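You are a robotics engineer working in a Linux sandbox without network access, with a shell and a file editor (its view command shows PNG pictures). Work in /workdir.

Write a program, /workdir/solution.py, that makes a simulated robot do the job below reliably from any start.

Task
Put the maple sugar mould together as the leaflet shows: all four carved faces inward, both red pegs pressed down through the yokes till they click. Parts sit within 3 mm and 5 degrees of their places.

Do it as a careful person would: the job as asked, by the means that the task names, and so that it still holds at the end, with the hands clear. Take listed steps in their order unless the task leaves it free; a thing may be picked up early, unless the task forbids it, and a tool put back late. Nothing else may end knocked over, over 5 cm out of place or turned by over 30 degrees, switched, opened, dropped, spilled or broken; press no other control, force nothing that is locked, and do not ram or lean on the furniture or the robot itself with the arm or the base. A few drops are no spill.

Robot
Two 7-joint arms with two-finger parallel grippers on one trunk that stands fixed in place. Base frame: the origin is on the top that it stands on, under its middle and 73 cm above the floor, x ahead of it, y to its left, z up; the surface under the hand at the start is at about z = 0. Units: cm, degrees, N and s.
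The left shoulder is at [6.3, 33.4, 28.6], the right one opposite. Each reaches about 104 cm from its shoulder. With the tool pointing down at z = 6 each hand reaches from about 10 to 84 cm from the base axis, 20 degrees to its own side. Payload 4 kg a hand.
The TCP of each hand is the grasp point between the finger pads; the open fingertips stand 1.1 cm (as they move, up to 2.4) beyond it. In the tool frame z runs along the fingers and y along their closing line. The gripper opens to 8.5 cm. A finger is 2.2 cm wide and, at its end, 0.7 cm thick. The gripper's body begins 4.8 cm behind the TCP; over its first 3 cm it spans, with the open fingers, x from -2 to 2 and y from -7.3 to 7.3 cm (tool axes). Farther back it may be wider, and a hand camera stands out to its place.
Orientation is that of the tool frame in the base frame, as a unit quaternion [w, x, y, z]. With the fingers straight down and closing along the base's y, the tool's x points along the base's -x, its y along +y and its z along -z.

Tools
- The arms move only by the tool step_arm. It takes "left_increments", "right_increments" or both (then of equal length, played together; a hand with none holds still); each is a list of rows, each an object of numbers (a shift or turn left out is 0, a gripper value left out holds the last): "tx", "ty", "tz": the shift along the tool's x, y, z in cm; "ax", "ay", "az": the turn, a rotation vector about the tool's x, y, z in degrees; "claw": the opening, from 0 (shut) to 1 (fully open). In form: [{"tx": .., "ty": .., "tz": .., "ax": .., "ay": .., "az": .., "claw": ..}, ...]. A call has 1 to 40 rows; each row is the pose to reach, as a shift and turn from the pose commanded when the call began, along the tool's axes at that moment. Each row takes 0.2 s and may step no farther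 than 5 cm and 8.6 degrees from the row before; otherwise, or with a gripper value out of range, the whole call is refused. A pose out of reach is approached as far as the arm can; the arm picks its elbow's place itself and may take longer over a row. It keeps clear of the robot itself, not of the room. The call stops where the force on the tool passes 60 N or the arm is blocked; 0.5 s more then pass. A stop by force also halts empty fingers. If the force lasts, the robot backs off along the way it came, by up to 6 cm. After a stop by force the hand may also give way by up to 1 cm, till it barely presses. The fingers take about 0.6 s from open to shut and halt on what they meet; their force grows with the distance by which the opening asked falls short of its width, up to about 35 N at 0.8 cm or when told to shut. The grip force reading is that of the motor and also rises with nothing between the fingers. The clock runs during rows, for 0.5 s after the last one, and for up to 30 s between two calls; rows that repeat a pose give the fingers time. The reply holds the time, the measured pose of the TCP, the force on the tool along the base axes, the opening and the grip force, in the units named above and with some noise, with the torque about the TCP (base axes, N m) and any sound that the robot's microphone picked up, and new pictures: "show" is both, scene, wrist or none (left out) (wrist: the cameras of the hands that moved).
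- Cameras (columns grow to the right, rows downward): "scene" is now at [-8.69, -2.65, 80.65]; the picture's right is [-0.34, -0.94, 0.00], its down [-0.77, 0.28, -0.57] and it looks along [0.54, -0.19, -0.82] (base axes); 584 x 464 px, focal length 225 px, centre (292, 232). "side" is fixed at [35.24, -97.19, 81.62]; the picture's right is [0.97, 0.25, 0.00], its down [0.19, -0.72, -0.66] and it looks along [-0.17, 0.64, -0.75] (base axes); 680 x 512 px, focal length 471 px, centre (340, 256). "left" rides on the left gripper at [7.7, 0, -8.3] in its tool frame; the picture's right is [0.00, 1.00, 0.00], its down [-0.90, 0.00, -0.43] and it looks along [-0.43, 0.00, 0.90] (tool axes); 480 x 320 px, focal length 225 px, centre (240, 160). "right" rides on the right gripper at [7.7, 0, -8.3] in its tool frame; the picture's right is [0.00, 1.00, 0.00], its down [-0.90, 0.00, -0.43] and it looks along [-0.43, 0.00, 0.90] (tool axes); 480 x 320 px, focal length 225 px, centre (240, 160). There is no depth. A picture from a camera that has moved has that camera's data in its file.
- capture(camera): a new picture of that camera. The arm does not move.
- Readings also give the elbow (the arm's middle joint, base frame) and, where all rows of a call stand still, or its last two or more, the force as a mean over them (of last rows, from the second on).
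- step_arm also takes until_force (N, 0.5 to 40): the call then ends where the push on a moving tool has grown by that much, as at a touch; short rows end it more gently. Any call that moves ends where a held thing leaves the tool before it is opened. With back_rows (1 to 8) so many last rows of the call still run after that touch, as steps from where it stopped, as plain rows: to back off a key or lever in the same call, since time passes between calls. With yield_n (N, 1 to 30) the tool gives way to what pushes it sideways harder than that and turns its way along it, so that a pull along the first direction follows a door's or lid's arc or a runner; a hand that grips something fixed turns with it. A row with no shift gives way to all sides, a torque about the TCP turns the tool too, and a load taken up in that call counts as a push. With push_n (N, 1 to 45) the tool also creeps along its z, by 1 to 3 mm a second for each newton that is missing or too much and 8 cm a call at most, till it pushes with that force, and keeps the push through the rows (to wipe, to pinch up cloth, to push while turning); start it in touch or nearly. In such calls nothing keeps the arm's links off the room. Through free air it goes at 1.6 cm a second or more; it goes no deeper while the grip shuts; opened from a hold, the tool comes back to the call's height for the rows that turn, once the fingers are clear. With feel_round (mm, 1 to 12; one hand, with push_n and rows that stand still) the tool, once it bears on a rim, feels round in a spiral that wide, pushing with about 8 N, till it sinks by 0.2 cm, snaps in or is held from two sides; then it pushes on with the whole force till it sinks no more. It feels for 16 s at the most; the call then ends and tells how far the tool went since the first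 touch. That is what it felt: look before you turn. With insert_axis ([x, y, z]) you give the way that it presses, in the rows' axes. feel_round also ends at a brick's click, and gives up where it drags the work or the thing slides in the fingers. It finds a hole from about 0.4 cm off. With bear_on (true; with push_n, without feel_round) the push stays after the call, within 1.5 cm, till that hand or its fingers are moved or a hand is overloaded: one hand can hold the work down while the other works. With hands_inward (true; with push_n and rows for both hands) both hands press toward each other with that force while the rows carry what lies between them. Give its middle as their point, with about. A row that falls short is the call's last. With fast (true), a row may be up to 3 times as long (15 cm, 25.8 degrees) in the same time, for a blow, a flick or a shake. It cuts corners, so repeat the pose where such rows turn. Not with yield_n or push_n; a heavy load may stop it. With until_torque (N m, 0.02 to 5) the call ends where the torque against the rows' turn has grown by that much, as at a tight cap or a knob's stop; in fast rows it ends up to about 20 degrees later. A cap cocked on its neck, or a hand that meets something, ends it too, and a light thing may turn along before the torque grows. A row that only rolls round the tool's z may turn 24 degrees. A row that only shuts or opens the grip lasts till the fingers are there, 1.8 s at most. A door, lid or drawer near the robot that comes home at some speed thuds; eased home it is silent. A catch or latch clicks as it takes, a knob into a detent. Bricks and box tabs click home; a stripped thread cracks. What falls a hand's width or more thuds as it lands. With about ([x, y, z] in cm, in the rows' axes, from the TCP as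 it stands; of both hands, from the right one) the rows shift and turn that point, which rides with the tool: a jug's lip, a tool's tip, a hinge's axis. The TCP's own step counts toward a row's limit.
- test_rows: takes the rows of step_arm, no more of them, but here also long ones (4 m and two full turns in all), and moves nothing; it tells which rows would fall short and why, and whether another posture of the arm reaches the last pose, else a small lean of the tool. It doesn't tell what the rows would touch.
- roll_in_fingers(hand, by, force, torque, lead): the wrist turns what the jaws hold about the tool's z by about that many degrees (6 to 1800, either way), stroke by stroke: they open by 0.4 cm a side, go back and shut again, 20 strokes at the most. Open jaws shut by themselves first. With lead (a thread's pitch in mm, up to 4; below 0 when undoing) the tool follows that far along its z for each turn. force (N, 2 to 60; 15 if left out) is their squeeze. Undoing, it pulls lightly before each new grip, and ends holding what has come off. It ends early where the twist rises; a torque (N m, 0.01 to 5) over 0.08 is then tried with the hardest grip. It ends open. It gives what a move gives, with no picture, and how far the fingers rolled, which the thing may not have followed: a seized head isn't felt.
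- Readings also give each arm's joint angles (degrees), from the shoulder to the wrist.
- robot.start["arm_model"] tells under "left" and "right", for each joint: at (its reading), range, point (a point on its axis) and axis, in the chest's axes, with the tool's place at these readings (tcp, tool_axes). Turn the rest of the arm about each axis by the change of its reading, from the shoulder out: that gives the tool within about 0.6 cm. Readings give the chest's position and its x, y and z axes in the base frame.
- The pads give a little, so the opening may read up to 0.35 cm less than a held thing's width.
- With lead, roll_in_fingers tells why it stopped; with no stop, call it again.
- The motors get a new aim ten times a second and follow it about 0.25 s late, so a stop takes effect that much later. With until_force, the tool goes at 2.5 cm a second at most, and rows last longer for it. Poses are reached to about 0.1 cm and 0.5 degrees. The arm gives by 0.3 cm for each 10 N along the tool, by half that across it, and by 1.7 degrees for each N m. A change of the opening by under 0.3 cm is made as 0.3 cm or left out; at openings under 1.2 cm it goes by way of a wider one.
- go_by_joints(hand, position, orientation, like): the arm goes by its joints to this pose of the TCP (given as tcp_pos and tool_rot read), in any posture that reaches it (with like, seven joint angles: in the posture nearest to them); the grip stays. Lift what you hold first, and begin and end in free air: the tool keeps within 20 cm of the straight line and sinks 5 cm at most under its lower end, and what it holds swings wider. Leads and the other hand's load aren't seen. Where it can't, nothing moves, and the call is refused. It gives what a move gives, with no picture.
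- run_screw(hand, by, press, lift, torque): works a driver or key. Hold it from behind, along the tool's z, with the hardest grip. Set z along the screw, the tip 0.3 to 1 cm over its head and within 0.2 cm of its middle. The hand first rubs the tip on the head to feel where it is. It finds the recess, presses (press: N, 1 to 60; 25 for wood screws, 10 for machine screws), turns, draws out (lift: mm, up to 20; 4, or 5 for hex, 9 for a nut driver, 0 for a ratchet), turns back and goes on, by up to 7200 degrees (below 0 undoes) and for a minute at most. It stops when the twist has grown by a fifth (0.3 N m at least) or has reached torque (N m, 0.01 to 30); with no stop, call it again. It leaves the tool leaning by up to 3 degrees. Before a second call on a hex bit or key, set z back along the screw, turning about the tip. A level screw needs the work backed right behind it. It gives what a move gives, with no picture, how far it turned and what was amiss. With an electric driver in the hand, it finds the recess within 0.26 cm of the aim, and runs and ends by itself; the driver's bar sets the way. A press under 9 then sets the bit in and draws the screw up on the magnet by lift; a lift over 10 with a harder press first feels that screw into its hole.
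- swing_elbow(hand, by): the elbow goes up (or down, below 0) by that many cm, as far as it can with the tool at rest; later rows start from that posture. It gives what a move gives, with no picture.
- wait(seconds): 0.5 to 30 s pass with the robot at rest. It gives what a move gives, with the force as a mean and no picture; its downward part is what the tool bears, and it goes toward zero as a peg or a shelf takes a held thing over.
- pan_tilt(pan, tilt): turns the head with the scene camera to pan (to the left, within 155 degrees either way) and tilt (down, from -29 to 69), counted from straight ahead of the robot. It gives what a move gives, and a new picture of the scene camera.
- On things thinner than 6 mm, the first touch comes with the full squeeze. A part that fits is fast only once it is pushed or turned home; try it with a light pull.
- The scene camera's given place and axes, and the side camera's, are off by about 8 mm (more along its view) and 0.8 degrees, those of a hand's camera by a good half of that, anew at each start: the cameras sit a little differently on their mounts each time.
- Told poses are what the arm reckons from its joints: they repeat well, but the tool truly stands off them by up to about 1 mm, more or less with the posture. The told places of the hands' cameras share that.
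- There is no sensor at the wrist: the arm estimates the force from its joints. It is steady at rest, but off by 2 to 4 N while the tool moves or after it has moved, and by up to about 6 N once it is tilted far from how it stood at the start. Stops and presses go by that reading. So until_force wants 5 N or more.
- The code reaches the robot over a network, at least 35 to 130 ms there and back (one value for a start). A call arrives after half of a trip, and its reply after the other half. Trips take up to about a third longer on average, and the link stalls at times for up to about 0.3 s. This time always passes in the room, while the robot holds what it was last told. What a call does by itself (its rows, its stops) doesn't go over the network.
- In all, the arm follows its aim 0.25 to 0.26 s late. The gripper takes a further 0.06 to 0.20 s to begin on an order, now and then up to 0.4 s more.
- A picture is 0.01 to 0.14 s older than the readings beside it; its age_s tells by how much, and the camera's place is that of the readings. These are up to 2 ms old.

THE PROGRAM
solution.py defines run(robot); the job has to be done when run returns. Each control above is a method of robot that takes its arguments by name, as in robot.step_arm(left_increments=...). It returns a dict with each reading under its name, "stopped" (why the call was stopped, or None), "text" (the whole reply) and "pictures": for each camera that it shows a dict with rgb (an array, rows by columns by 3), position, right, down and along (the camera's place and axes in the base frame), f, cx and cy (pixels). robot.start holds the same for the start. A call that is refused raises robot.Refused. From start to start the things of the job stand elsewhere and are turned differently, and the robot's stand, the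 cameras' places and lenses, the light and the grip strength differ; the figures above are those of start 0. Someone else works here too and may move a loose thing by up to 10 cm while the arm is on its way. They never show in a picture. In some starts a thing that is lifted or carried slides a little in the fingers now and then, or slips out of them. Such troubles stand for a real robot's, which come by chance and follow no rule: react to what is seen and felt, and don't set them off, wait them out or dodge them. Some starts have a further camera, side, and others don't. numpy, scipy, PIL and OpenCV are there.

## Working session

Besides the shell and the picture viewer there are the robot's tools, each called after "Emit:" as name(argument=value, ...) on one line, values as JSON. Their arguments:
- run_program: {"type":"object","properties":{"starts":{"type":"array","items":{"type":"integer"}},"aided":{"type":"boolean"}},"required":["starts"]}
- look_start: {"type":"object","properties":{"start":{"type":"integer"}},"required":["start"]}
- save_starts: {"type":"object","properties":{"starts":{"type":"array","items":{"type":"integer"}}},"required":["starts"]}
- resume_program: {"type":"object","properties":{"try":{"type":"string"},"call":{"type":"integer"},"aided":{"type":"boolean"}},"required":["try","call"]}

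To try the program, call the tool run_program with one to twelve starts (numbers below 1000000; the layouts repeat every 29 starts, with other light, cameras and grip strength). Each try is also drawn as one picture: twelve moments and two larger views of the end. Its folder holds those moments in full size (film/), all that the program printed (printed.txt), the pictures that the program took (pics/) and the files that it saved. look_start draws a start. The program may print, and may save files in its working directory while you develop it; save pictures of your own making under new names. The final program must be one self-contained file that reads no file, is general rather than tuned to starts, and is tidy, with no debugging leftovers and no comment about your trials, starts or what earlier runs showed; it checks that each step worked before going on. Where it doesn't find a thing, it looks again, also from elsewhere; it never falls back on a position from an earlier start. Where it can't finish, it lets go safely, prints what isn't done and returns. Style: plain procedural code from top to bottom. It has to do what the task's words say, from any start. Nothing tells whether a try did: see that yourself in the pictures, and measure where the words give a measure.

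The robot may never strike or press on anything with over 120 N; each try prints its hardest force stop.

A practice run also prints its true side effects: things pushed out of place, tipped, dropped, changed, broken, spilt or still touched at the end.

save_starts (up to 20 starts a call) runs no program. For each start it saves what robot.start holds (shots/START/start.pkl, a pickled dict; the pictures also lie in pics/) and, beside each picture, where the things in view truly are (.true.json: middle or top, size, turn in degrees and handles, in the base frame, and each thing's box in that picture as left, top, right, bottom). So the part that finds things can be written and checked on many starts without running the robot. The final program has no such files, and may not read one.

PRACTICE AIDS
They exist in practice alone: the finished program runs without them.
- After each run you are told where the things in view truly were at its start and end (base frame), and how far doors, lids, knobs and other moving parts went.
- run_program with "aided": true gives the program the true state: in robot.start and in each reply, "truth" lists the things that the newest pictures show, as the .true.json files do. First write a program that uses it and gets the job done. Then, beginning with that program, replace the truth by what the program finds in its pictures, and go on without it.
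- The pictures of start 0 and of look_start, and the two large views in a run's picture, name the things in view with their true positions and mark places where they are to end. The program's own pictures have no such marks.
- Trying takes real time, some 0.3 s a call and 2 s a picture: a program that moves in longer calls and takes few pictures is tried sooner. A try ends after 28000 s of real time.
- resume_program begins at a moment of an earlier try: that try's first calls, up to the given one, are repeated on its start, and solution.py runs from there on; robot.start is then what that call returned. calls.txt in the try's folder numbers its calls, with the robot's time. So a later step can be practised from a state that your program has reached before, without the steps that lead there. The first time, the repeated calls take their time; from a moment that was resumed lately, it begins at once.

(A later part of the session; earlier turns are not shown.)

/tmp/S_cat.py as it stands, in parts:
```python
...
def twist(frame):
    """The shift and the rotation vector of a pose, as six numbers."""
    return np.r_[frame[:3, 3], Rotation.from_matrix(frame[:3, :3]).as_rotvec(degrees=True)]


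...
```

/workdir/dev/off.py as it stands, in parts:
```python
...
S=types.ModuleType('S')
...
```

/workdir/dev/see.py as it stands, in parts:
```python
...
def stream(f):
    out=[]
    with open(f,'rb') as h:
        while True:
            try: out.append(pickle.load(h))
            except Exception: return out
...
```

View /tmp/a.png

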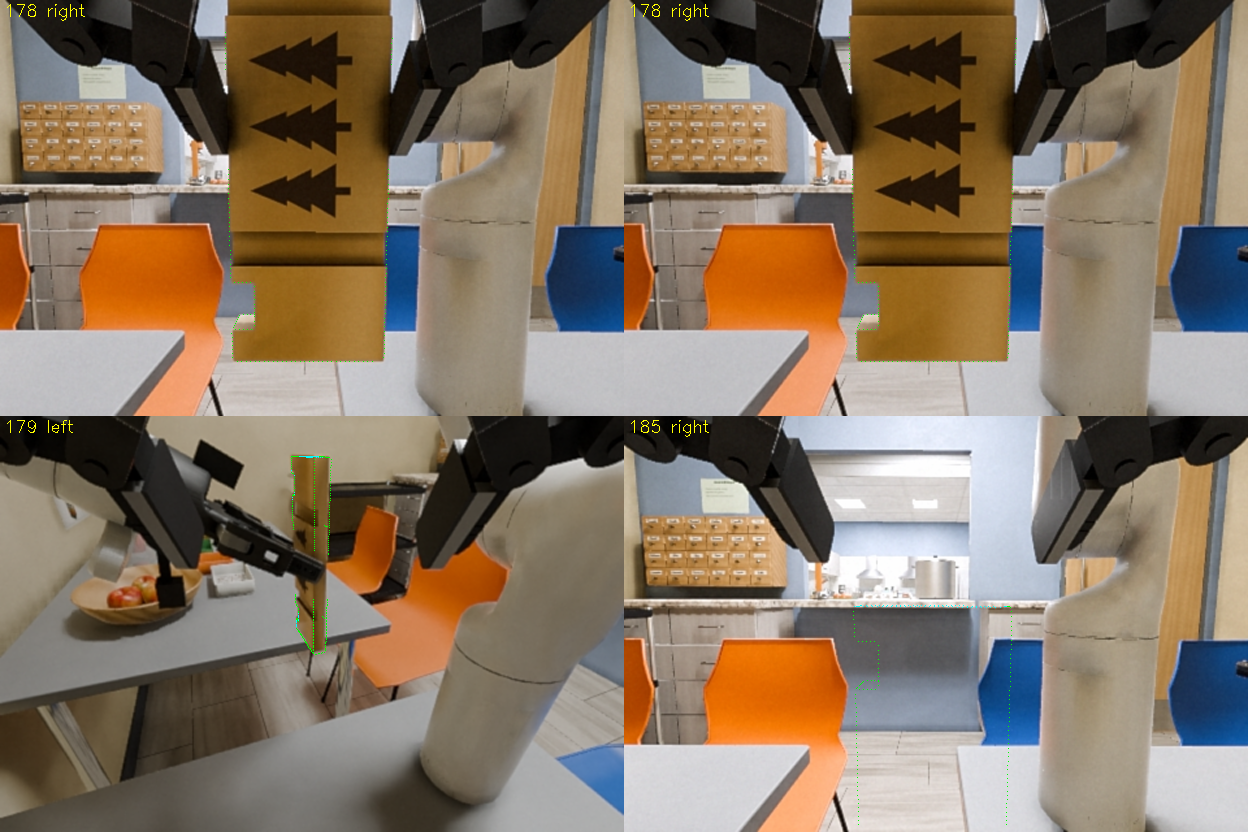

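```bash
cd /workdir && export OMP_NUM_THREADS=1; awk -F'[][ ]' '$2>=139 && $2<=235' runs/018_start102/log.txt | cut -c1-200 | grep -v "found" | head -50; python3 - <<'E'
import sys; sys.path.insert(0,'/workdir/dev')
from see import *
ST=stream('runs/018_start102/states.pkl')
for n in (60,139,154,190,208,230,380,436,461,640,1000,1250):
    b=[t for t in ST[n]['things'] if t['kind']=='base'][0]; print(n,S.twist(b['pose']).round(2),round(b['match'],2),[S.twist(ST[n]['askew'][h]).round(2).tolist() for h in S.HANDS][:1])
E
python3 dev/see.py runs/018_start102 195 199 203 207 -s 1.3 -c 2
```

```text
[139 368s] seated? side [-0.033  0.108 -0.104  0.499  0.224  0.133] 0.900 0.909 733.800
[139 368s] seated? side [ 0.072 -0.12  -0.093 -0.371 -0.072 -0.005] 0.904 0.913 602.400
[139 368s] plan end left 0.240 [   0.       0.       7.399 -180.       0.       0.   ] mould [ 27.194   4.141   2.204  -0.075   0.039 -71.918]
[143 385s] refit end [-0.044  0.174 -0.     0.     0.     0.903] 0.875 139.900
[143 385s] around [('block', (0.93), 73), ('end', (0.88), 141), ('end', (0.87), 89), ('yoke', (0.9), 129), ('yoke', (0.8), 133)]
[145 389s] refit end [-0.024 -0.006 -0.001  0.001 -0.     0.314] 0.923 153.200
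[147 392s] refit end [-0.037  0.009 -0.     0.001  0.     0.084] 0.842 132.400
[148 393s] picked [-0.093  0.033 -0.028  0.038 -0.44  -0.016] 1.390
[152 401s] DROP left the tool travel end [27.32  3.98 20.  ]
[154 404s] FAILED
[189 501s] seated? side [ 0.018  0.17   0.89  -0.031 -0.218 -0.105] 0.373 0.478 3081.900
[189 501s] seated? side [-0.013  0.003  0.622 -1.362  0.255  0.272] 0.304 0.401 2365.500
[207 594s] seated? side [ 0.012  0.116  0.819  0.06  -0.156 -0.018] 0.340 0.435 4836.200
[207 594s] carving side [ 0.937 -0.197] 22
[207 594s] carving side [ 1.022 -0.16 ] 22
[210 633s] carving end [ 0.628 -0.302] 23
[210 633s] carving end [ 0.527 -0.277] 22
[210 633s] plan side right 31.817 [   0.       0.       6.298 -180.       0.       0.   ] mould [21.298  5.777  1.4   -0.002  0.078 18.086]
[214 645s] refit side [-0.049 -0.084 -0.013  0.001  0.025 -0.149] 0.821 342.700
[214 645s] around [('side', (0.85), 342), ('side', (0.9), 261), ('end', (0.85), 215), ('yoke', (0.78), 281)]
[216 649s] refit side [ 0.047  0.026  0.006  0.    -0.028  0.198] 0.910 253.900
[218 651s] refit side [ 0.024 -0.018 -0.002  0.    -0.009  0.052] 0.772 170.600
[219 653s] picked [ 0.058  0.042  0.07   0.252  0.34  -0.523] 1.510
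[223 660s] watch 15 111.028
[226 664s] SLID [-0.011  0.02  -0.147  0.016  0.395 -0.076] 0.880 0.880 471.100 1
[226 664s] mould [((0.58), 585), ((0.91), 475)] [ 0.002  0.019 -0.034  0.007 -0.043 -0.085]
[226 664s] miss [-0.607  0.358 -8.788  0.366  0.518  1.756]
[229 669s] held [ 0.001  0.011  0.065  0.02   0.158 -0.014] 0.860 0.860 433.600 1
[229 669s] mould [((0.67), 402), ((0.88), 432)] [-0.001  0.006  0.08   0.032 -0.049  0.013]
[229 669s] miss [-0.137  0.01  -0.616 -0.005  0.186  0.012]
[232 670s] held [ 0.002  0.009  0.05   0.026  0.028 -0.007] 0.892 0.892 433.500 1
[232 670s] mould [((0.6), 336), ((0.94), 432)] [ 0.001  0.003  0.077  0.051 -0.043  0.035]
[232 670s] miss [-0.028 -0.091 -0.435 -0.493 -0.033  0.191]
[233 672s] last [ 0.024  0.068  0.064  0.184 -0.152  0.187]
[235 675s] STOP step_arm stopped in row 3 (right hand): the force on the tool changed by as much as was asked; the commanded pose now lies on the
60 [  22.23    2.63   -0.     -0.07   -0.02 -162.06] 0.97 [[-0.19, -0.01, -0.29, 0.18, 0.06, -0.04]]
139 [  22.44    2.59    0.01   -0.11   -0.03 -161.92] 0.92 [[-0.19, -0.01, -0.29, 0.18, 0.06, -0.04]]
154 [  22.44    2.59    0.01   -0.11   -0.03 -161.92] 0.92 [[-0.19, -0.01, -0.29, 0.18, 0.06, -0.04]]
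190 [  22.32    2.54    0.01   -0.11   -0.02 -161.85] 0.85 [[-0.19, -0.01, -0.29, 0.18, 0.06, -0.04]]
208 [  22.35    2.54   -0.     -0.11   -0.   -161.91] 0.9 [[-0.19, -0.01, -0.29, 0.18, 0.06, -0.04]]
230 [  21.78    2.69   -0.01   -0.1    -0.02 -160.21] 0.67 [[-0.19, -0.01, -0.29, 0.18, 0.06, -0.04]]
380 [  21.59    2.4    -0.03   -0.06   -0.16 -161.79] 0.76 [[-0.19, -0.01, -0.29, 0.18, 0.06, -0.04]]
436 [  21.35    2.38   -0.03   -0.07   -0.17 -161.64] 0.79 [[-0.19, -0.01, -0.29, 0.18, 0.06, -0.04]]
461 [  21.36    2.38   -0.05   -0.1    -0.18 -161.66] 0.78 [[-0.19, -0.01, -0.29, 0.18, 0.06, -0.04]]
640 [  21.82    2.87    0.04   -0.16   -0.44 -160.57] 0.9 [[-0.19, -0.01, -0.29, 0.18, 0.06, -0.04]]
1000 [  22.17    2.75   -0.01    0.     -0.04 -163.04] 0.78 [[-0.19, -0.01, -0.29, 0.18, 0.06, -0.04]]
1250 [  22.27    2.76   -0.02   -0.08    0.08 -164.92] 0.82 [[-0.19, -0.01, -0.29, 0.18, 0.06, -0.04]]
```

View /tmp/a.png

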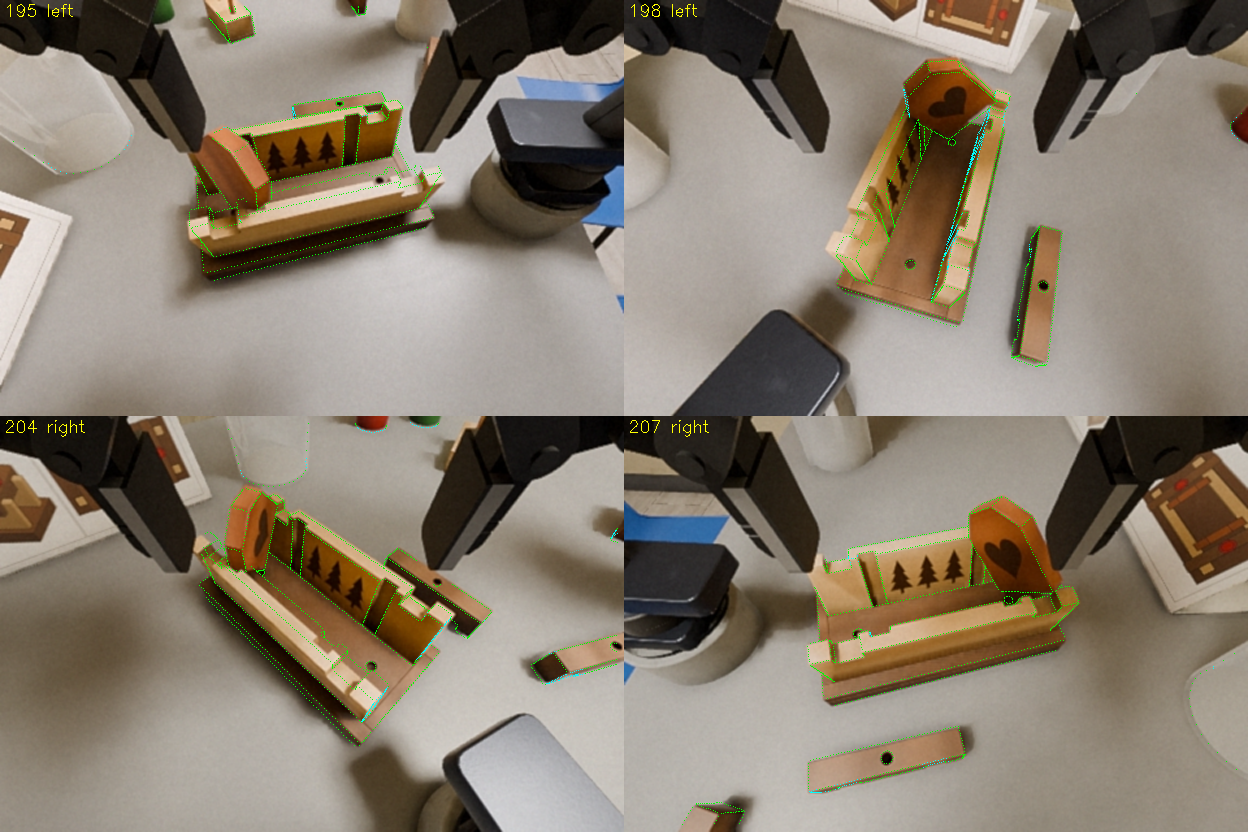

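```bash
cd /workdir && export OMP_NUM_THREADS=1; awk -F'[][ ]' '$2>=814 && $2<=875' runs/018_start102/log.txt | cut -c1-150 | grep -v "found" | head -60; python3 dev/see.py runs/018_start102 835 836 841 842 -s 1.3 -c 2
```

```text
[814 1605s] refit side [-0.196 -0.037  0.     0.    -0.001  0.258] 0.917 211.900
[814 1605s] plan side left 0.848 [   0.       0.       6.298 -180.       0.       0.   ] mould [20.742  6.228  1.424 -0.25   0.13  20.799]
[818 1629s] refit side [ 0.229  0.025 -0.     0.001 -0.    -0.044] 0.957 298.900
[818 1629s] around [('side', (0.95), 298), ('block', (0.9), 83), ('yoke', (0.88), 131), ('yoke', (0.92), 252)]
[820 1633s] refit side [-0.008 -0.056  0.     0.001  0.    -0.009] 0.926 278.400
[822 1635s] refit side [-0.003  0.001  0.     0.     0.    -0.027] 0.843 236.200
[823 1637s] picked [-0.056  0.03   0.009  0.053 -0.267  0.239] 1.480
[826 1644s] watch 24 100.630
[830 1651s] held [ 0.008  0.027 -0.04   0.073  0.057  0.105] 0.859 0.859 635.800 1
[830 1651s] mould [((0.84), 856), ((0.9), 638)] [ 0.007  0.026 -0.045  0.078  0.03   0.099]
[830 1651s] miss [ 0.154  0.05  -8.773  0.015 -0.048 -0.521]
[833 1656s] held [ 0.008  0.02  -0.028  0.04  -0.149  0.082] 0.872 0.872 636.800 1
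[833 1656s] mould [((0.79), 821), ((0.91), 636)] [ 0.007  0.02  -0.021  0.036 -0.14   0.074]
[833 1656s] miss [ 0.017 -0.014 -0.666 -0.003 -0.294 -0.047]
[836 1657s] held [ 0.008  0.021 -0.042  0.034 -0.141  0.075] 0.882 0.882 633.100 1
[836 1657s] mould [((0.81), 757), ((0.92), 634)] [ 0.008  0.022 -0.028  0.03  -0.131  0.057]
[836 1657s] miss [ 0.031  0.005 -0.45   0.03  -0.28  -0.08 ]
[837 1659s] last [-0.022 -0.041  0.02  -0.341  0.252 -0.082]
[838 1662s] STOP step_arm stopped in row 11 (left hand): the force on the tool changed by as much as was asked; the commanded pose now lies on the
[839 1670s] felt -0.860 [1.7 0.9 0.3]
[840 1671s] STOP step_arm stopped in row 3 (left hand): the force on the tool changed by as much as was asked; the commanded pose now lies on the 
[842 1671s] SLID [-0.057  0.024 -0.08  -0.     2.003  0.059] 0.869 0.869 521.800 1
[842 1671s] mould [((0.81), 791), ((0.92), 521)] [-0.003  0.027  0.011 -0.    -0.01   0.029]
[842 1671s] down 0 [ 0.108  0.034  0.461  0.171 -2.354  0.148] 0.874 [0.4 0.8 0.1]
[845 1673s] held [-0.004  0.026 -0.007  0.034 -0.047  0.017] 0.889 0.889 617.700 1
[845 1673s] mould [((0.83), 839), ((0.92), 614)] [-0.005  0.027  0.005  0.027 -0.059  0.002]
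[845 1673s] miss [-0.059 -0.098 -0.825 -0.162  2.287 -0.154]
[848 1675s] held [-0.009  0.023 -0.004  0.04  -0.055  0.025] 0.878 0.878 613.600 1
[848 1675s] mould [((0.83), 757), ((0.92), 613)] [-0.009  0.023  0.002  0.038 -0.067  0.023]
[848 1675s] miss [ 0.043 -0.029 -0.381 -0.23  -0.33  -0.131]
[849 1676s] last [-0.056  0.052 -0.06   0.115  0.308 -0.135]
[850 1678s] STOP step_arm stopped in row 8 (left hand): the force on the tool changed by as much as was asked; the commanded pose now lies on the 
[851 1686s] felt -0.630 [-2.5  0.2 -0.1]
[852 1688s] STOP step_arm stopped in row 5 (left hand): the force on the tool changed by as much as was asked; the commanded pose now lies on the 
[854 1688s] SLID [-0.056  0.027 -0.009 -0.     1.446  0.031] 0.868 0.868 515.000 1
[854 1688s] mould [((0.8), 780), ((0.91), 516)] [-0.001  0.026  0.017 -0.001  0.035  0.034]
[854 1688s] down 1 [ 0.242  0.048  0.472 -0.036 -2.358  0.144] 0.883 [0.  0.8 0.9]
[857 1690s] held [0.002 0.022 0.013 0.042 0.123 0.074] 0.892 0.892 613.000 1
[857 1690s] mould [((0.83), 834), ((0.93), 612)] [0.002 0.022 0.015 0.038 0.103 0.061]
[857 1690s] miss [-0.524 -0.007 -0.862 -0.122  1.755 -0.345]
[860 1692s] held [-0.     0.023  0.01   0.042  0.059  0.051] 0.874 0.874 607.900 1
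[860 1692s] mould [((0.83), 764), ((0.92), 609)] [-0.     0.023  0.009  0.039  0.037  0.042]
[860 1692s] miss [ 0.085 -0.092 -0.361 -0.125 -0.367 -0.358]
[861 1693s] last [-0.049  0.061 -0.101  0.308  0.025  0.215]
[862 1696s] STOP step_arm stopped in row 10 (left hand): the force on the tool changed by as much as was asked; the commanded pose now lies on the
[863 1704s] felt -0.660 [-0.2  2.3  1.4]
[865 1707s] STOP step_arm stopped in row 2 (left hand): the force on the tool changed by as much as was asked; the commanded pose now lies on the 
[867 1707s] SLID [-0.081  0.028 -0.002  0.004  2.001  0.042] 0.876 0.876 492.700 1
[867 1707s] mould [((0.83), 789), ((0.92), 502)] [ 0.     0.029  0.021 -0.     0.01   0.015]
[867 1707s] down 2 [ 0.119  0.019  0.435 -0.189 -2.151  0.097] 0.813 [0.3 1.4 0.9]
[870 1709s] held [0.003 0.026 0.003 0.036 0.125 0.042] 0.877 0.877 602.700 1
[870 1709s] mould [((0.84), 852), ((0.92), 602)] [ 0.002  0.026 -0.003  0.038  0.071  0.024]
[870 1709s] miss [-0.034  0.11  -0.968  0.422  1.813 -0.577]
[873 1710s] held [ 0.001  0.026 -0.012  0.016  0.035  0.036] 0.881 0.881 598.900 1
[873 1710s] mould [((0.82), 767), ((0.93), 602)] [ 0.001  0.027 -0.007  0.014  0.017  0.013]
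[873 1710s] miss [-0.011 -0.037 -0.314  0.234  0.052 -0.236]
[874 1712s] last [ 0.005  0.03  -0.055 -0.141 -0.227  0.253]
```

View /tmp/a.png

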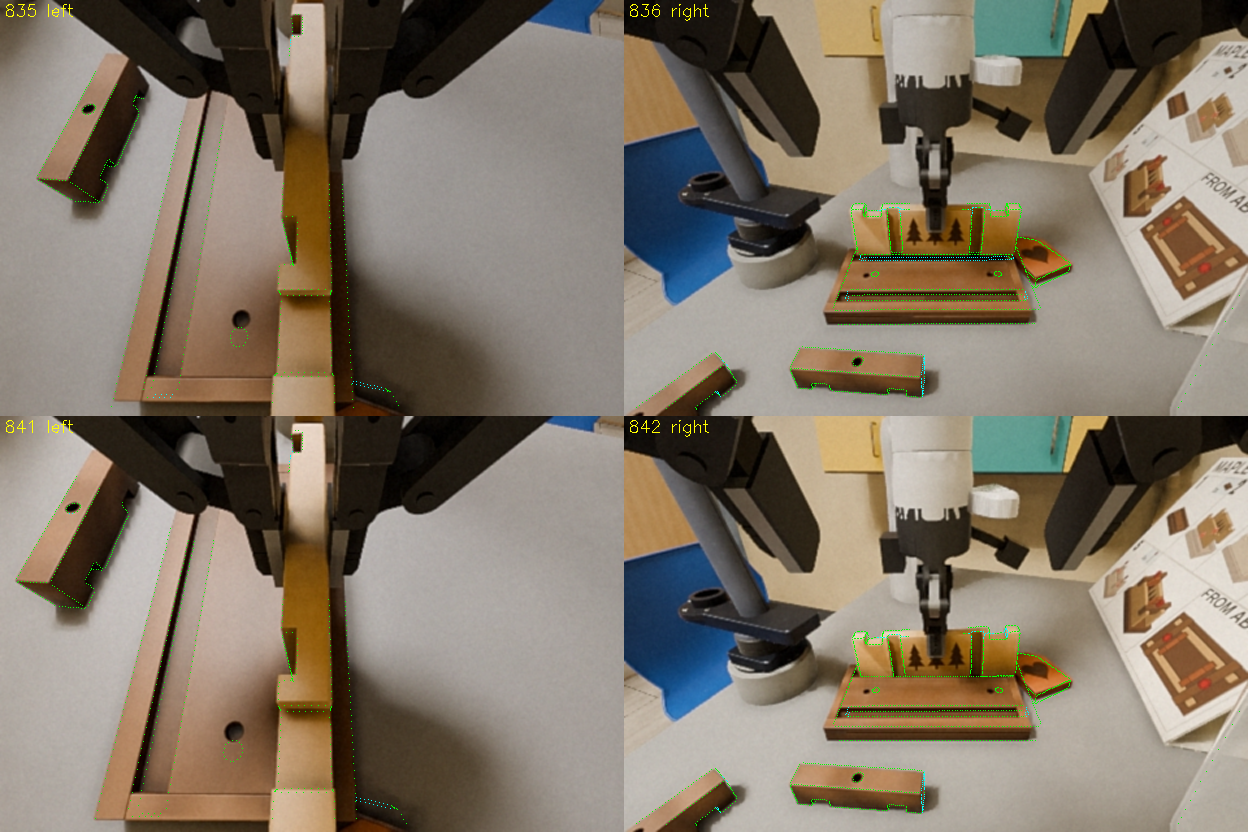

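```bash
cd /workdir && export OMP_NUM_THREADS=1; grep -E "DROP|left the tool|plan |FAILED|DOUBT" runs/018_start103/log.txt | cut -c1-150 | sed -n 1,34p; echo;  grep -E "DROP|left the tool|plan |FAILED|DOUBT|down " runs/018_start110/log.txt | cut -c1-150 | tail -32
```

```text
[58 225s] plan side right 132.532 [  1.201   0.      5.801 166.298  -0.    -68.883] mould [  23.713   23.383    1.386    0.029   -0.007 -106.799]
[99 312s] plan side left 69.914 [ -0.439   0.      6.24    0.    165.      0.   ] stage [  26.  -36.    0.   -0.   -0. -150.]
[113 354s] STOP step_arm stopped in row 5 (left hand): the held thing left the tool; the commanded pose is now the measured one
[113 354s] FAILED
[172 556s] plan side right 142.129 [  3.801   0.      5.801 166.298  -0.    -68.883] stage [ 38. -42.   0.  -0.  -0. -90.]
[186 611s] FAILED
[187 642s] plan side right 58.039 [  3.892  -0.      5.742 166.289  -0.    -68.906] stage [ 38. -42.   0.   0.   0. -60.]
[190 679s] DROP left the tool travel side [22.45 29.2  18.09]
[192 683s] FAILED
[250 935s] plan side right 30.151 [  0.      0.      6.298   0.    180.      0.   ] mould [  23.715   23.412    1.382    0.043   -0.022 -107.091]
[282 996s] plan side left 121.866 [  3.521   1.021   3.3    84.923 -35.176 -35.176] stage [ 21.65  -26.858  10.    -46.724 -80.928 -46.724]
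[314 1106s] plan side right 113.167 [  -0.849    0.       6.071 -173.867    0.     -46.587] mould [17.196 26.197  1.375 -0.026 -0.04  72.995]
[491 1335s] FAILED
[494 1338s] plan side right 32.042 [  0.272   0.018   5.952 179.964  -0.146  -2.552] stage [ 38. -42.   0.   0.   0.  60.]
[509 1388s] plan side right 81.118 [  -8.2      0.       6.298 -180.       0.       0.   ] mould [17.393 26.869  1.37   0.037 -0.139 72.702]
[674 1597s] FAILED
[677 1601s] plan side right 80.514 [ -7.338   0.023   5.108 173.335  -0.119 -48.491] mould [  24.118   24.964    1.4     -0.082    0.058 -107.227]
[686 1641s] FAILED
[689 1642s] plan side right 29.994 [  -7.238    0.001    5.743 -174.159    0.06    45.232] stage [ 38. -42.   0.   0.   0.   0.]
[702 1692s] plan side right 3.208 [  0.      0.      6.298   0.    180.      0.   ] mould [  23.774   24.034    1.398   -0.072    0.043 -107.222]
[713 1719s] DOUBT side 0.584 232.100
[736 1749s] plan side right 72.491 [  -2.6      0.       6.298 -180.       0.       0.   ] mould [17.346 25.988  1.402  0.045  0.053 72.743]
[773 1834s] plan end left 67.478 [  0.44    0.      7.341 178.46   -0.    -23.495] mould [ 22.14   29.74    2.193  -0.009   0.053 -17.503]
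[808 1915s] plan end right 84.188 [  -0.85     0.       7.171 -173.867    0.     -46.587] mould [ 19.134  20.198   2.189   0.112  -0.024 162.565]
[841 1991s] plan yoke right 38.632 [  5.45    0.      3.186   0.    180.      0.   ] mould [ 22.883  32.123   5.992   0.037   0.074 -17.341]
[875 2057s] plan yoke left 58.688 [  -5.45     0.       3.186 -180.       0.       0.   ] mould [ 18.367  17.772   5.986   0.1    -0.052 162.645]
[902 2127s] DROP left the tool above yoke [23.57 16.17 11.12]
[904 2130s] FAILED
[905 2131s] STOP step_arm stopped in row 3 (left hand): the held thing left the tool; the commanded pose is now the measured one
[955 2301s] plan yoke right 219.812 [  5.8     0.      3.186   0.    180.      0.   ] mould [ 18.373  17.886   5.983   0.055   0.094 -17.297]
[990 2373s] plan peg right 0.889 [  0.      0.     10.286   0.    180.      0.   ] mould [  18.416   17.849    1.883   -0.038    0.119 -107.193]
[1003 2422s] STOP go_by_joints stopped (right hand): the held thing left the tool; the commanded pose is now the measured one
[1003 2422s] FAILED
[1066 2624s] plan peg left 18.922 [-1.686  0.     8.6    0.    90.     0.   ] stage [21.265  0.     0.389  0.    85.5    0.   ]

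[792 2398s] put down 0.031
[796 2402s] plan yoke right 105.191 [  0.814   1.86    1.5    87.752 -23.513 -23.513] stage [ 25.25  -13.299   5.6   -90.729 -52.382 -90.729]
[810 2448s] DROP left the tool travel yoke [ 26.41 -12.48  15.57]
[812 2452s] FAILED
[865 2636s] plan yoke left 21.683 [   5.45     0.       3.186 -180.       0.       0.   ] mould [26.112 23.178  5.981  0.118 -0.147  1.99 ]
[875 2675s] DOUBT yoke 0.555 121.800
[895 2709s] down 0 [ 0.021  0.017  1.035  0.036 -0.009  0.267] 1.036 [-1.  -0.5  0.2]
[902 2715s] FAILED
[905 2717s] plan yoke left 63.410 [   5.384    0.036    3.033 -179.997    0.072    0.378] mould [26.228 22.93   5.979  0.14  -0.166  1.563]
[917 2734s] FAILED
[920 2736s] plan yoke left 1.251 [  5.321   0.04    2.998 179.985  -0.08    2.129] stage [ 26. -12.   0.   0.   0. 150.]
[927 2776s] put down 0.123
[931 2780s] plan yoke right 35.335 [   5.45     0.       3.186 -180.       0.       0.   ] mould [  26.241   23.203    5.971    0.255    0.216 -178.37
[961 2861s] down 0 [-0.057 -0.057  1.348  0.247  4.5    0.185] 1.791 [0.2 2.5 3.2]
[973 2885s] down 1 [ 0.088 -0.048  1.053  0.164  0.301  0.559] 1.085 [0.3 1.5 3.5]
[986 2909s] down 2 [-0.02  -0.033  1.037  0.08   0.317  0.755] 1.070 [1.8 1.4 5.4]
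[999 2932s] down 3 [ 0.067 -0.019  1.025 -0.285  0.094  0.42 ] 1.039 [1.5 2.  3.9]
[1011 2955s] down 4 [ 0.002 -0.046  1.053  0.046  0.341  0.467] 1.087 [1.4 0.4 5.7]
[1024 2980s] down 5 [ 0.023 -0.052  1.365 -0.378  4.751  0.937] 1.835 [-0.3  1.7  2.2]
[1037 3006s] down 6 [ 0.045 -0.059  1.049 -0.03   0.401  0.702] 1.089 [0.9 2.1 3.6]
[1050 3030s] down 7 [-0.015 -0.111  1.333  0.025  4.681  0.569] 1.791 [0.1 1.5 3.4]
[1063 3054s] down 8 [ 0.083 -0.075  1.054 -0.296  0.339  0.429] 1.092 [1.1 1.3 4. ]
[1075 3079s] down 9 [ 0.091 -0.123  1.069  0.055  0.306  0.37 ] 1.100 [0.3 0.6 4.1]
[1088 3104s] down 10 [ 0.024 -0.124  1.097 -0.31   0.819  0.603] 1.183 [0.1 0.5 2.7]
[1101 3131s] down 11 [ 0.259 -0.108  1.078  0.074  0.421  0.858] 1.120 [2.8 1.4 2.6]
[1114 3158s] down 12 [-0.17  -0.049  1.315  0.156  3.96   0.505] 1.705 [1.1 3.6 3.1]
[1117 3162s] FAILED
[1120 3167s] plan yoke right 43.547 [  4.855  -0.006   3.032 177.658   0.005  28.915] stage [ 26. -12.   0.  -0.  -0. -90.]
[1126 3207s] STOP step_arm stopped in row 17 (right hand): the held thing left the tool; the commanded pose is now the measured one
[1126 3207s] put down 2.792
[1126 3207s] FAILED
[1181 3394s] FAILED
```

```bash
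cd /workdir && wc -l src/*.py dev/devtail.py dev/drops.py && cat src/1_head.py src/2_shapes.py
```

```text
    68 src/1_head.py
   166 src/2_shapes.py
   363 src/3_arm.py
   526 src/4_vision.py
   351 src/5_look.py
   243 src/6_plan.py
   393 src/7_work.py
    33 dev/devtail.py
    38 dev/drops.py
  2181 total
"""Puts the maple sugar mould together: sides, ends, yokes and pegs, in the leaflet's order.

Lengths are in cm and angles in degrees. A pose is a 4 x 4 matrix in the base frame.
Everything is found with the two hand cameras, by fitting the edges of known shapes.
"""
import functools
import itertools

import cv2
import numpy as np
from scipy import fft, ndimage
from scipy.spatial import cKDTree
from scipy.spatial.transform import Rotation

HANDS = ("left", "right")
STATE = {}


# ---------------------------------------------------------------- poses

def pose(shift=(0, 0, 0), turn=(0, 0, 0)):
    """A pose from a shift and a rotation vector."""
    frame = np.eye(4)
    frame[:3, :3] = Rotation.from_rotvec(turn, degrees=True).as_matrix()
    frame[:3, 3] = shift
    return frame


def twist(frame):
    """The shift and the rotation vector of a pose, as six numbers."""
    return np.r_[frame[:3, 3], Rotation.from_matrix(frame[:3, :3]).as_rotvec(degrees=True)]


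def inverse(frame):
    return np.linalg.inv(frame)


def apply(frame, points):
    return np.asarray(points, float) @ frame[:3, :3].T + frame[:3, 3]


def raised(frame, height):
    return pose((0, 0, height)) @ frame


def gap(first, second):
    """How far two poses are apart: distance and angle."""
    change = twist(inverse(first) @ second)
    return np.linalg.norm(change[:3]), np.linalg.norm(change[3:])


def pointing_down(place, yaw, tilt=0.0):
    """A tool pose with the camera looking toward yaw and the fingers tilted that way."""
    return pose(place, (0, 0, yaw)) @ pose(turn=(0, 180 - tilt, 0))


def heading(way):
    return np.degrees(np.arctan2(way[1], way[0]))


def grid(*axes):
    return np.array(list(itertools.product(*axes)), float)


def unit(vectors):
    return vectors / np.maximum(np.linalg.norm(vectors, axis=-1, keepdims=True), 1e-9)


# ---------------------------------------------------------------- shapes
# Each shape stands on its own z = 0. Carved faces look along their own -y.

def box(x, y, z):
    """A convex solid is a list of planes: outward normal and distance."""
    return np.c_[np.r_[np.eye(3), -np.eye(3)], [x[1], y[1], z[1], -x[0], -y[0], -z[0]]]


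def loop(corners):
    corners = [tuple(corner) for corner in corners]
    return list(zip(corners, corners[1:] + corners[:1]))


def oblong(x, y, z):
    return loop([(x[0], y[0], z), (x[1], y[0], z), (x[1], y[1], z), (x[0], y[1], z)])


def around(count):
    angles = np.arange(count) * 2 * np.pi / count
    return np.c_[np.cos(angles), np.sin(angles), np.zeros(count)]


def ring(centre, radius):
    count = 16 if radius < 0.5 else 40
    return loop(centre + around(count) * radius * (1 + 3.3 / count ** 2))


def cone(low, high, low_radius, high_radius):
    slope = (high_radius - low_radius) / (high - low)
    walls = np.c_[around(12)[:, :2], np.full(12, -slope), np.full(12, 0.96 * (low_radius - slope * low))]
    return np.r_[walls, [[0, 0, 1, high], [0, 0, -1, -low]]]


def is_hidden(points, eye, solids):
    """Tells for each point whether a solid stands between it and the eye."""
    height = np.einsum("nk,spk->nsp", points, solids[..., :3]) - solids[..., 3] + 0.02
    climb = np.einsum("nk,spk->nsp", eye - points, solids[..., :3]) + 1e-9
    share = -height / climb
    return (np.where(climb < 0, share, 0).max(axis=2) < np.where(climb > 0, share, 1).min(axis=2)).any(axis=1)


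def is_inside(points, solids, depth=0.0):
    return (np.einsum("nk,spk->nsp", points, solids[..., :3]) < solids[..., 3] - depth).all(axis=2).any(axis=1)


def along_edges(edges, spacing):
    """Points on edges, with each one's direction and the number of its edge."""
    points, ways, numbers = [], [], []
    for number, (first, second) in enumerate(np.array(edges, float)):
        count = max(1, int(np.linalg.norm(second - first) / spacing))
        points.append(first + np.arange(1, count + 1)[:, None] / (count + 1) * (second - first))
        ways.append(np.tile(unit(second - first), (count, 1)))
        numbers.append(np.full(count, number))
    return np.concatenate(points), np.concatenate(ways), np.concatenate(numbers)


def shape(size, edges, solids, cones=(), bulk=None, spacing=0.2):
    size = np.array(size, float)
    solids = list(solids) + [cone(*numbers) for numbers in cones]
    planes = max(map(len, solids))
    solids = np.array([np.resize(solid, (planes, 4)) for solid in solids])
    body = grid(*(np.linspace(-1, 1, int(length / 1.2) + 2) * length / 2 for length in size)) + [0, 0, size[2] / 2]
    skin = along_edges(edges, 1.0)[0]
    return {"size": size, "edges": along_edges(edges, spacing), "solids": solids, "cones": cones,
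            "skin": np.r_[skin, body[is_inside(body, solids, -0.01)]],
            "bulk": bulk or [(pose((0, 0, size[2] / 2)), size / 2, 0)]}


def base_shape():
    edges = oblong((-11, 11), (-5.5, 5.5), 2.2) + oblong((-11, 11), (-5.5, 5.5), 0)
    solids = [box((-11, 11), (-5.5, 5.5), (0, 1.4)), box((-11, 11), (-2.6, 2.6), (0, 2.2))]
    for s in (1, -1):
        edges += ring((7.5 * s, 0, 2.2), 0.44)
        edges += oblong((-10.05, 10.05), (2.6 * s, 4.2 * s), 2.2) + oblong((-10.05, 10.05), (2.6 * s, 4.2 * s), 1.4)
        solids += [box((-11, 11), sorted((4.2 * s, 5.5 * s)), (0, 2.2)),
                   box(sorted((10.05 * s, 11 * s)), (-5.5, 5.5), (0, 2.2))]
    return shape((22, 11, 2.2), edges, solids, spacing=0.3)


def side_shape():
    half_top = [(6.45, 0.75), (6.45, -0.75), (5.75, -0.75), (5.75, -0.25), (4.25, -0.25), (4.25, -0.75)]
    edges = loop([(x, y, 6.6) for x, y in half_top] + [(-x, y, 6.6) for x, y in half_top[::-1]])
    edges += oblong((-10, 10), (-0.75, 0.75), 0)
    solids = [box((-4.25, 4.25), (-0.75, 0.75), (0, 6.6)), box((-6.45, 6.45), (-0.25, 0.75), (0, 6.6))]
    for s in (1, -1):
        edges += oblong((8.55 * s, 10 * s), (-0.75, 0.75), 6.6) + oblong((6.45 * s, 8.55 * s), (-0.75, 0.75), 5.6)
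        edges += [((x * s, y, low), (x * s, y, 6.6))
                  for x, low in ((10, 0.3), (8.55, 5.6), (6.45, 5.6)) for y in (0.75, -0.75)]
        edges += [((x * s, -0.75, 0.3), (x * s, -0.75, 6.6)) for x in (4.25, 5.75)]
        solids += [box(sorted((a * s, b * s)), (-0.75, 0.75), (0, top))
                   for a, b, top in ((5.75, 6.45, 6.6), (5.75, 10, 5.6), (8.55, 10, 6.6))]
    return shape((20, 1.5, 6.6), edges, solids)


def end_shape():
    outline = [(-3.1, 0), (-3.1, 5.8), (-1.4, 7.8), (1.4, 7.8), (3.1, 5.8), (3.1, 0)]
    edges = [edge for y in (0.7, -0.7) for edge in loop([(x, y, z) for x, z in outline])]
    edges += [((x, -0.7, z), (x, 0.7, z)) for x, z in outline]
    slope = unit(np.array([2.0, 0, 1.7]))
    slopes = [[s * slope[0], 0, slope[2], slope @ (3.1, 0, 5.8)] for s in (1, -1)]
    return shape((6.2, 1.4, 7.8), edges, [np.r_[box((-3.1, 3.1), (-0.7, 0.7), (0, 7.8)), slopes]],
                 bulk=[(pose((0, 0, top / 2)), np.array([x, 0.7, top / 2]), 0)
                       for x, top in ((3.1, 6.1), (2.7, 6.7), (2.2, 7.3), (1.7, 7.8))])


def yoke_shape():
    half = [(5.6, 3), (5.6, 0), (4.2, 0), (4.2, 1), (2.6, 1), (2.6, 0)]
    outline = half + [(-x, z) for x, z in half[::-1]]
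    edges = [edge for y in (1, -1) for edge in loop([(x, y, z) for x, z in outline])]
    edges += [((x, -1, z), (x, 1, z)) for x, z in outline] + ring((0, 0, 3), 0.44) + ring((0, 0, 0), 0.44)
    solids = [box(x, (-1, 1), (low, 3))
              for x, low in (((-5.6, 5.6), 1), ((-2.6, 2.6), 0), ((4.2, 5.6), 0), ((-5.6, -4.2), 0))]
    return shape((11.2, 2, 3), edges, solids)


def peg_shape():
    edges = ring((0, 0, 9.5), 0.7) + ring((0, 0, 9.2), 1.0) + ring((0, 0, 7.7), 1.0) + ring((0, 0, 0.12), 0.27)
    bulk = [(pose((0, 0, 8.6)), np.array([0, 0, 0.9]), 1.0), (pose((0, 0, 3.85)), np.array([0, 0, 3.85]), 0.4)]
    return shape((2, 2, 9.5), edges, [], [(0.35, 7.7, 0.4, 0.4), (7.7, 9.2, 1.0, 1.0)], bulk)


def block_shape():
    edges = oblong((-4.5, 4.5), (-2.2, 2.2), 3.2) + oblong((-4.5, 4.5), (-2.2, 2.2), 0)
    edges += [((x, y, 0), (x, y, 3.2)) for x in (-4.5, 4.5) for y in (-2.2, 2.2)]
    return shape((9, 4.4, 3.2), edges, [box((-4.5, 4.5), (-2.2, 2.2), (0, 3.2))], spacing=0.3)


def vessel_shape(height, foot, rim, spout=0.0):
    bulk = [(pose((0, 0, height * (low + high) / 2)), np.array([0, 0, height * (high - low) / 2]),
             foot + (rim - foot) * high + more) for low, high, more in ((0, 0.3, 0), (0.3, 0.7, 0), (0.7, 1, spout))]
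    edges = ring((0, 0, height), rim) + ring((0, 0, 0), foot)
    return shape((2 * rim, 2 * rim, height), edges, [], [(0, height, foot, rim)], bulk, 0.5)


def leaflet_shape():
    """A sheet that faces its own -y and leans back on a stand; its dark plan of the mould helps to find it."""
    lean, length = pose((0, -9.6, 0.2), (-30, 0, 0)), 30.3
    edges = loop(apply(lean, [(-21, 0, 0), (21, 0, 0), (21, 0, length), (-21, 0, length)]))
    edges += 3 * loop(apply(lean, [(5.8, 0, 3.1), (19.5, 0, 3.1), (19.5, 0, 10.2), (5.8, 0, 10.2)]))
    front = -lean[:3, 1]
    wedge = np.r_[box((-21, 21), (-9.6, 5.6), (-1, 26.5)), [[*front, front @ lean[:3, 3]]]]
    bulk = [(lean @ pose((0, 5, length / 2)), np.array([21, 5, length / 2]), 0),
            (pose((0, 5, 10)), np.array([21.0, 5, 10]), 0)]
    return shape((42, 19.3, 26.5), edges, [wedge], bulk=bulk, spacing=1.0)


SHAPES = {"base": base_shape(), "side": side_shape(), "end": end_shape(), "yoke": yoke_shape(),
          "peg": peg_shape(), "block": block_shape(), "tumbler": vessel_shape(10.5, 2.7, 3.6),
          "pitcher": vessel_shape(19, 5.0, 6.2, 1.5), "leaflet": leaflet_shape()}


def farthest(kind, first, second):
    """How far a point of a shape moves at the most between two poses."""
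    skin = SHAPES[kind]["skin"]
    return np.linalg.norm(apply(first, skin) - apply(second, skin), axis=1).max()


# A peg: the height of its head's middle, its shaft's width, and how high it stands in its place till it is pressed.
HEAD, SHAFT, PROUD = 8.6, 0.8, 0.6

# Where the parts belong, in the base's own frame and in the order of the work.
PLACES = {"side": [pose((0, 3.4, 1.4)), pose((0, -3.4, 1.4), (0, 0, 180))],
          "end": [pose((5, 0, 2.2), (0, 0, -90)), pose((-5, 0, 2.2), (0, 0, 90))],
          "yoke": [pose((x, 0, 6), (0, 0, 90)) for x in (7.5, -7.5)],
          "peg": [pose((x, 0, 1.3)) for x in (7.5, -7.5)]}
```

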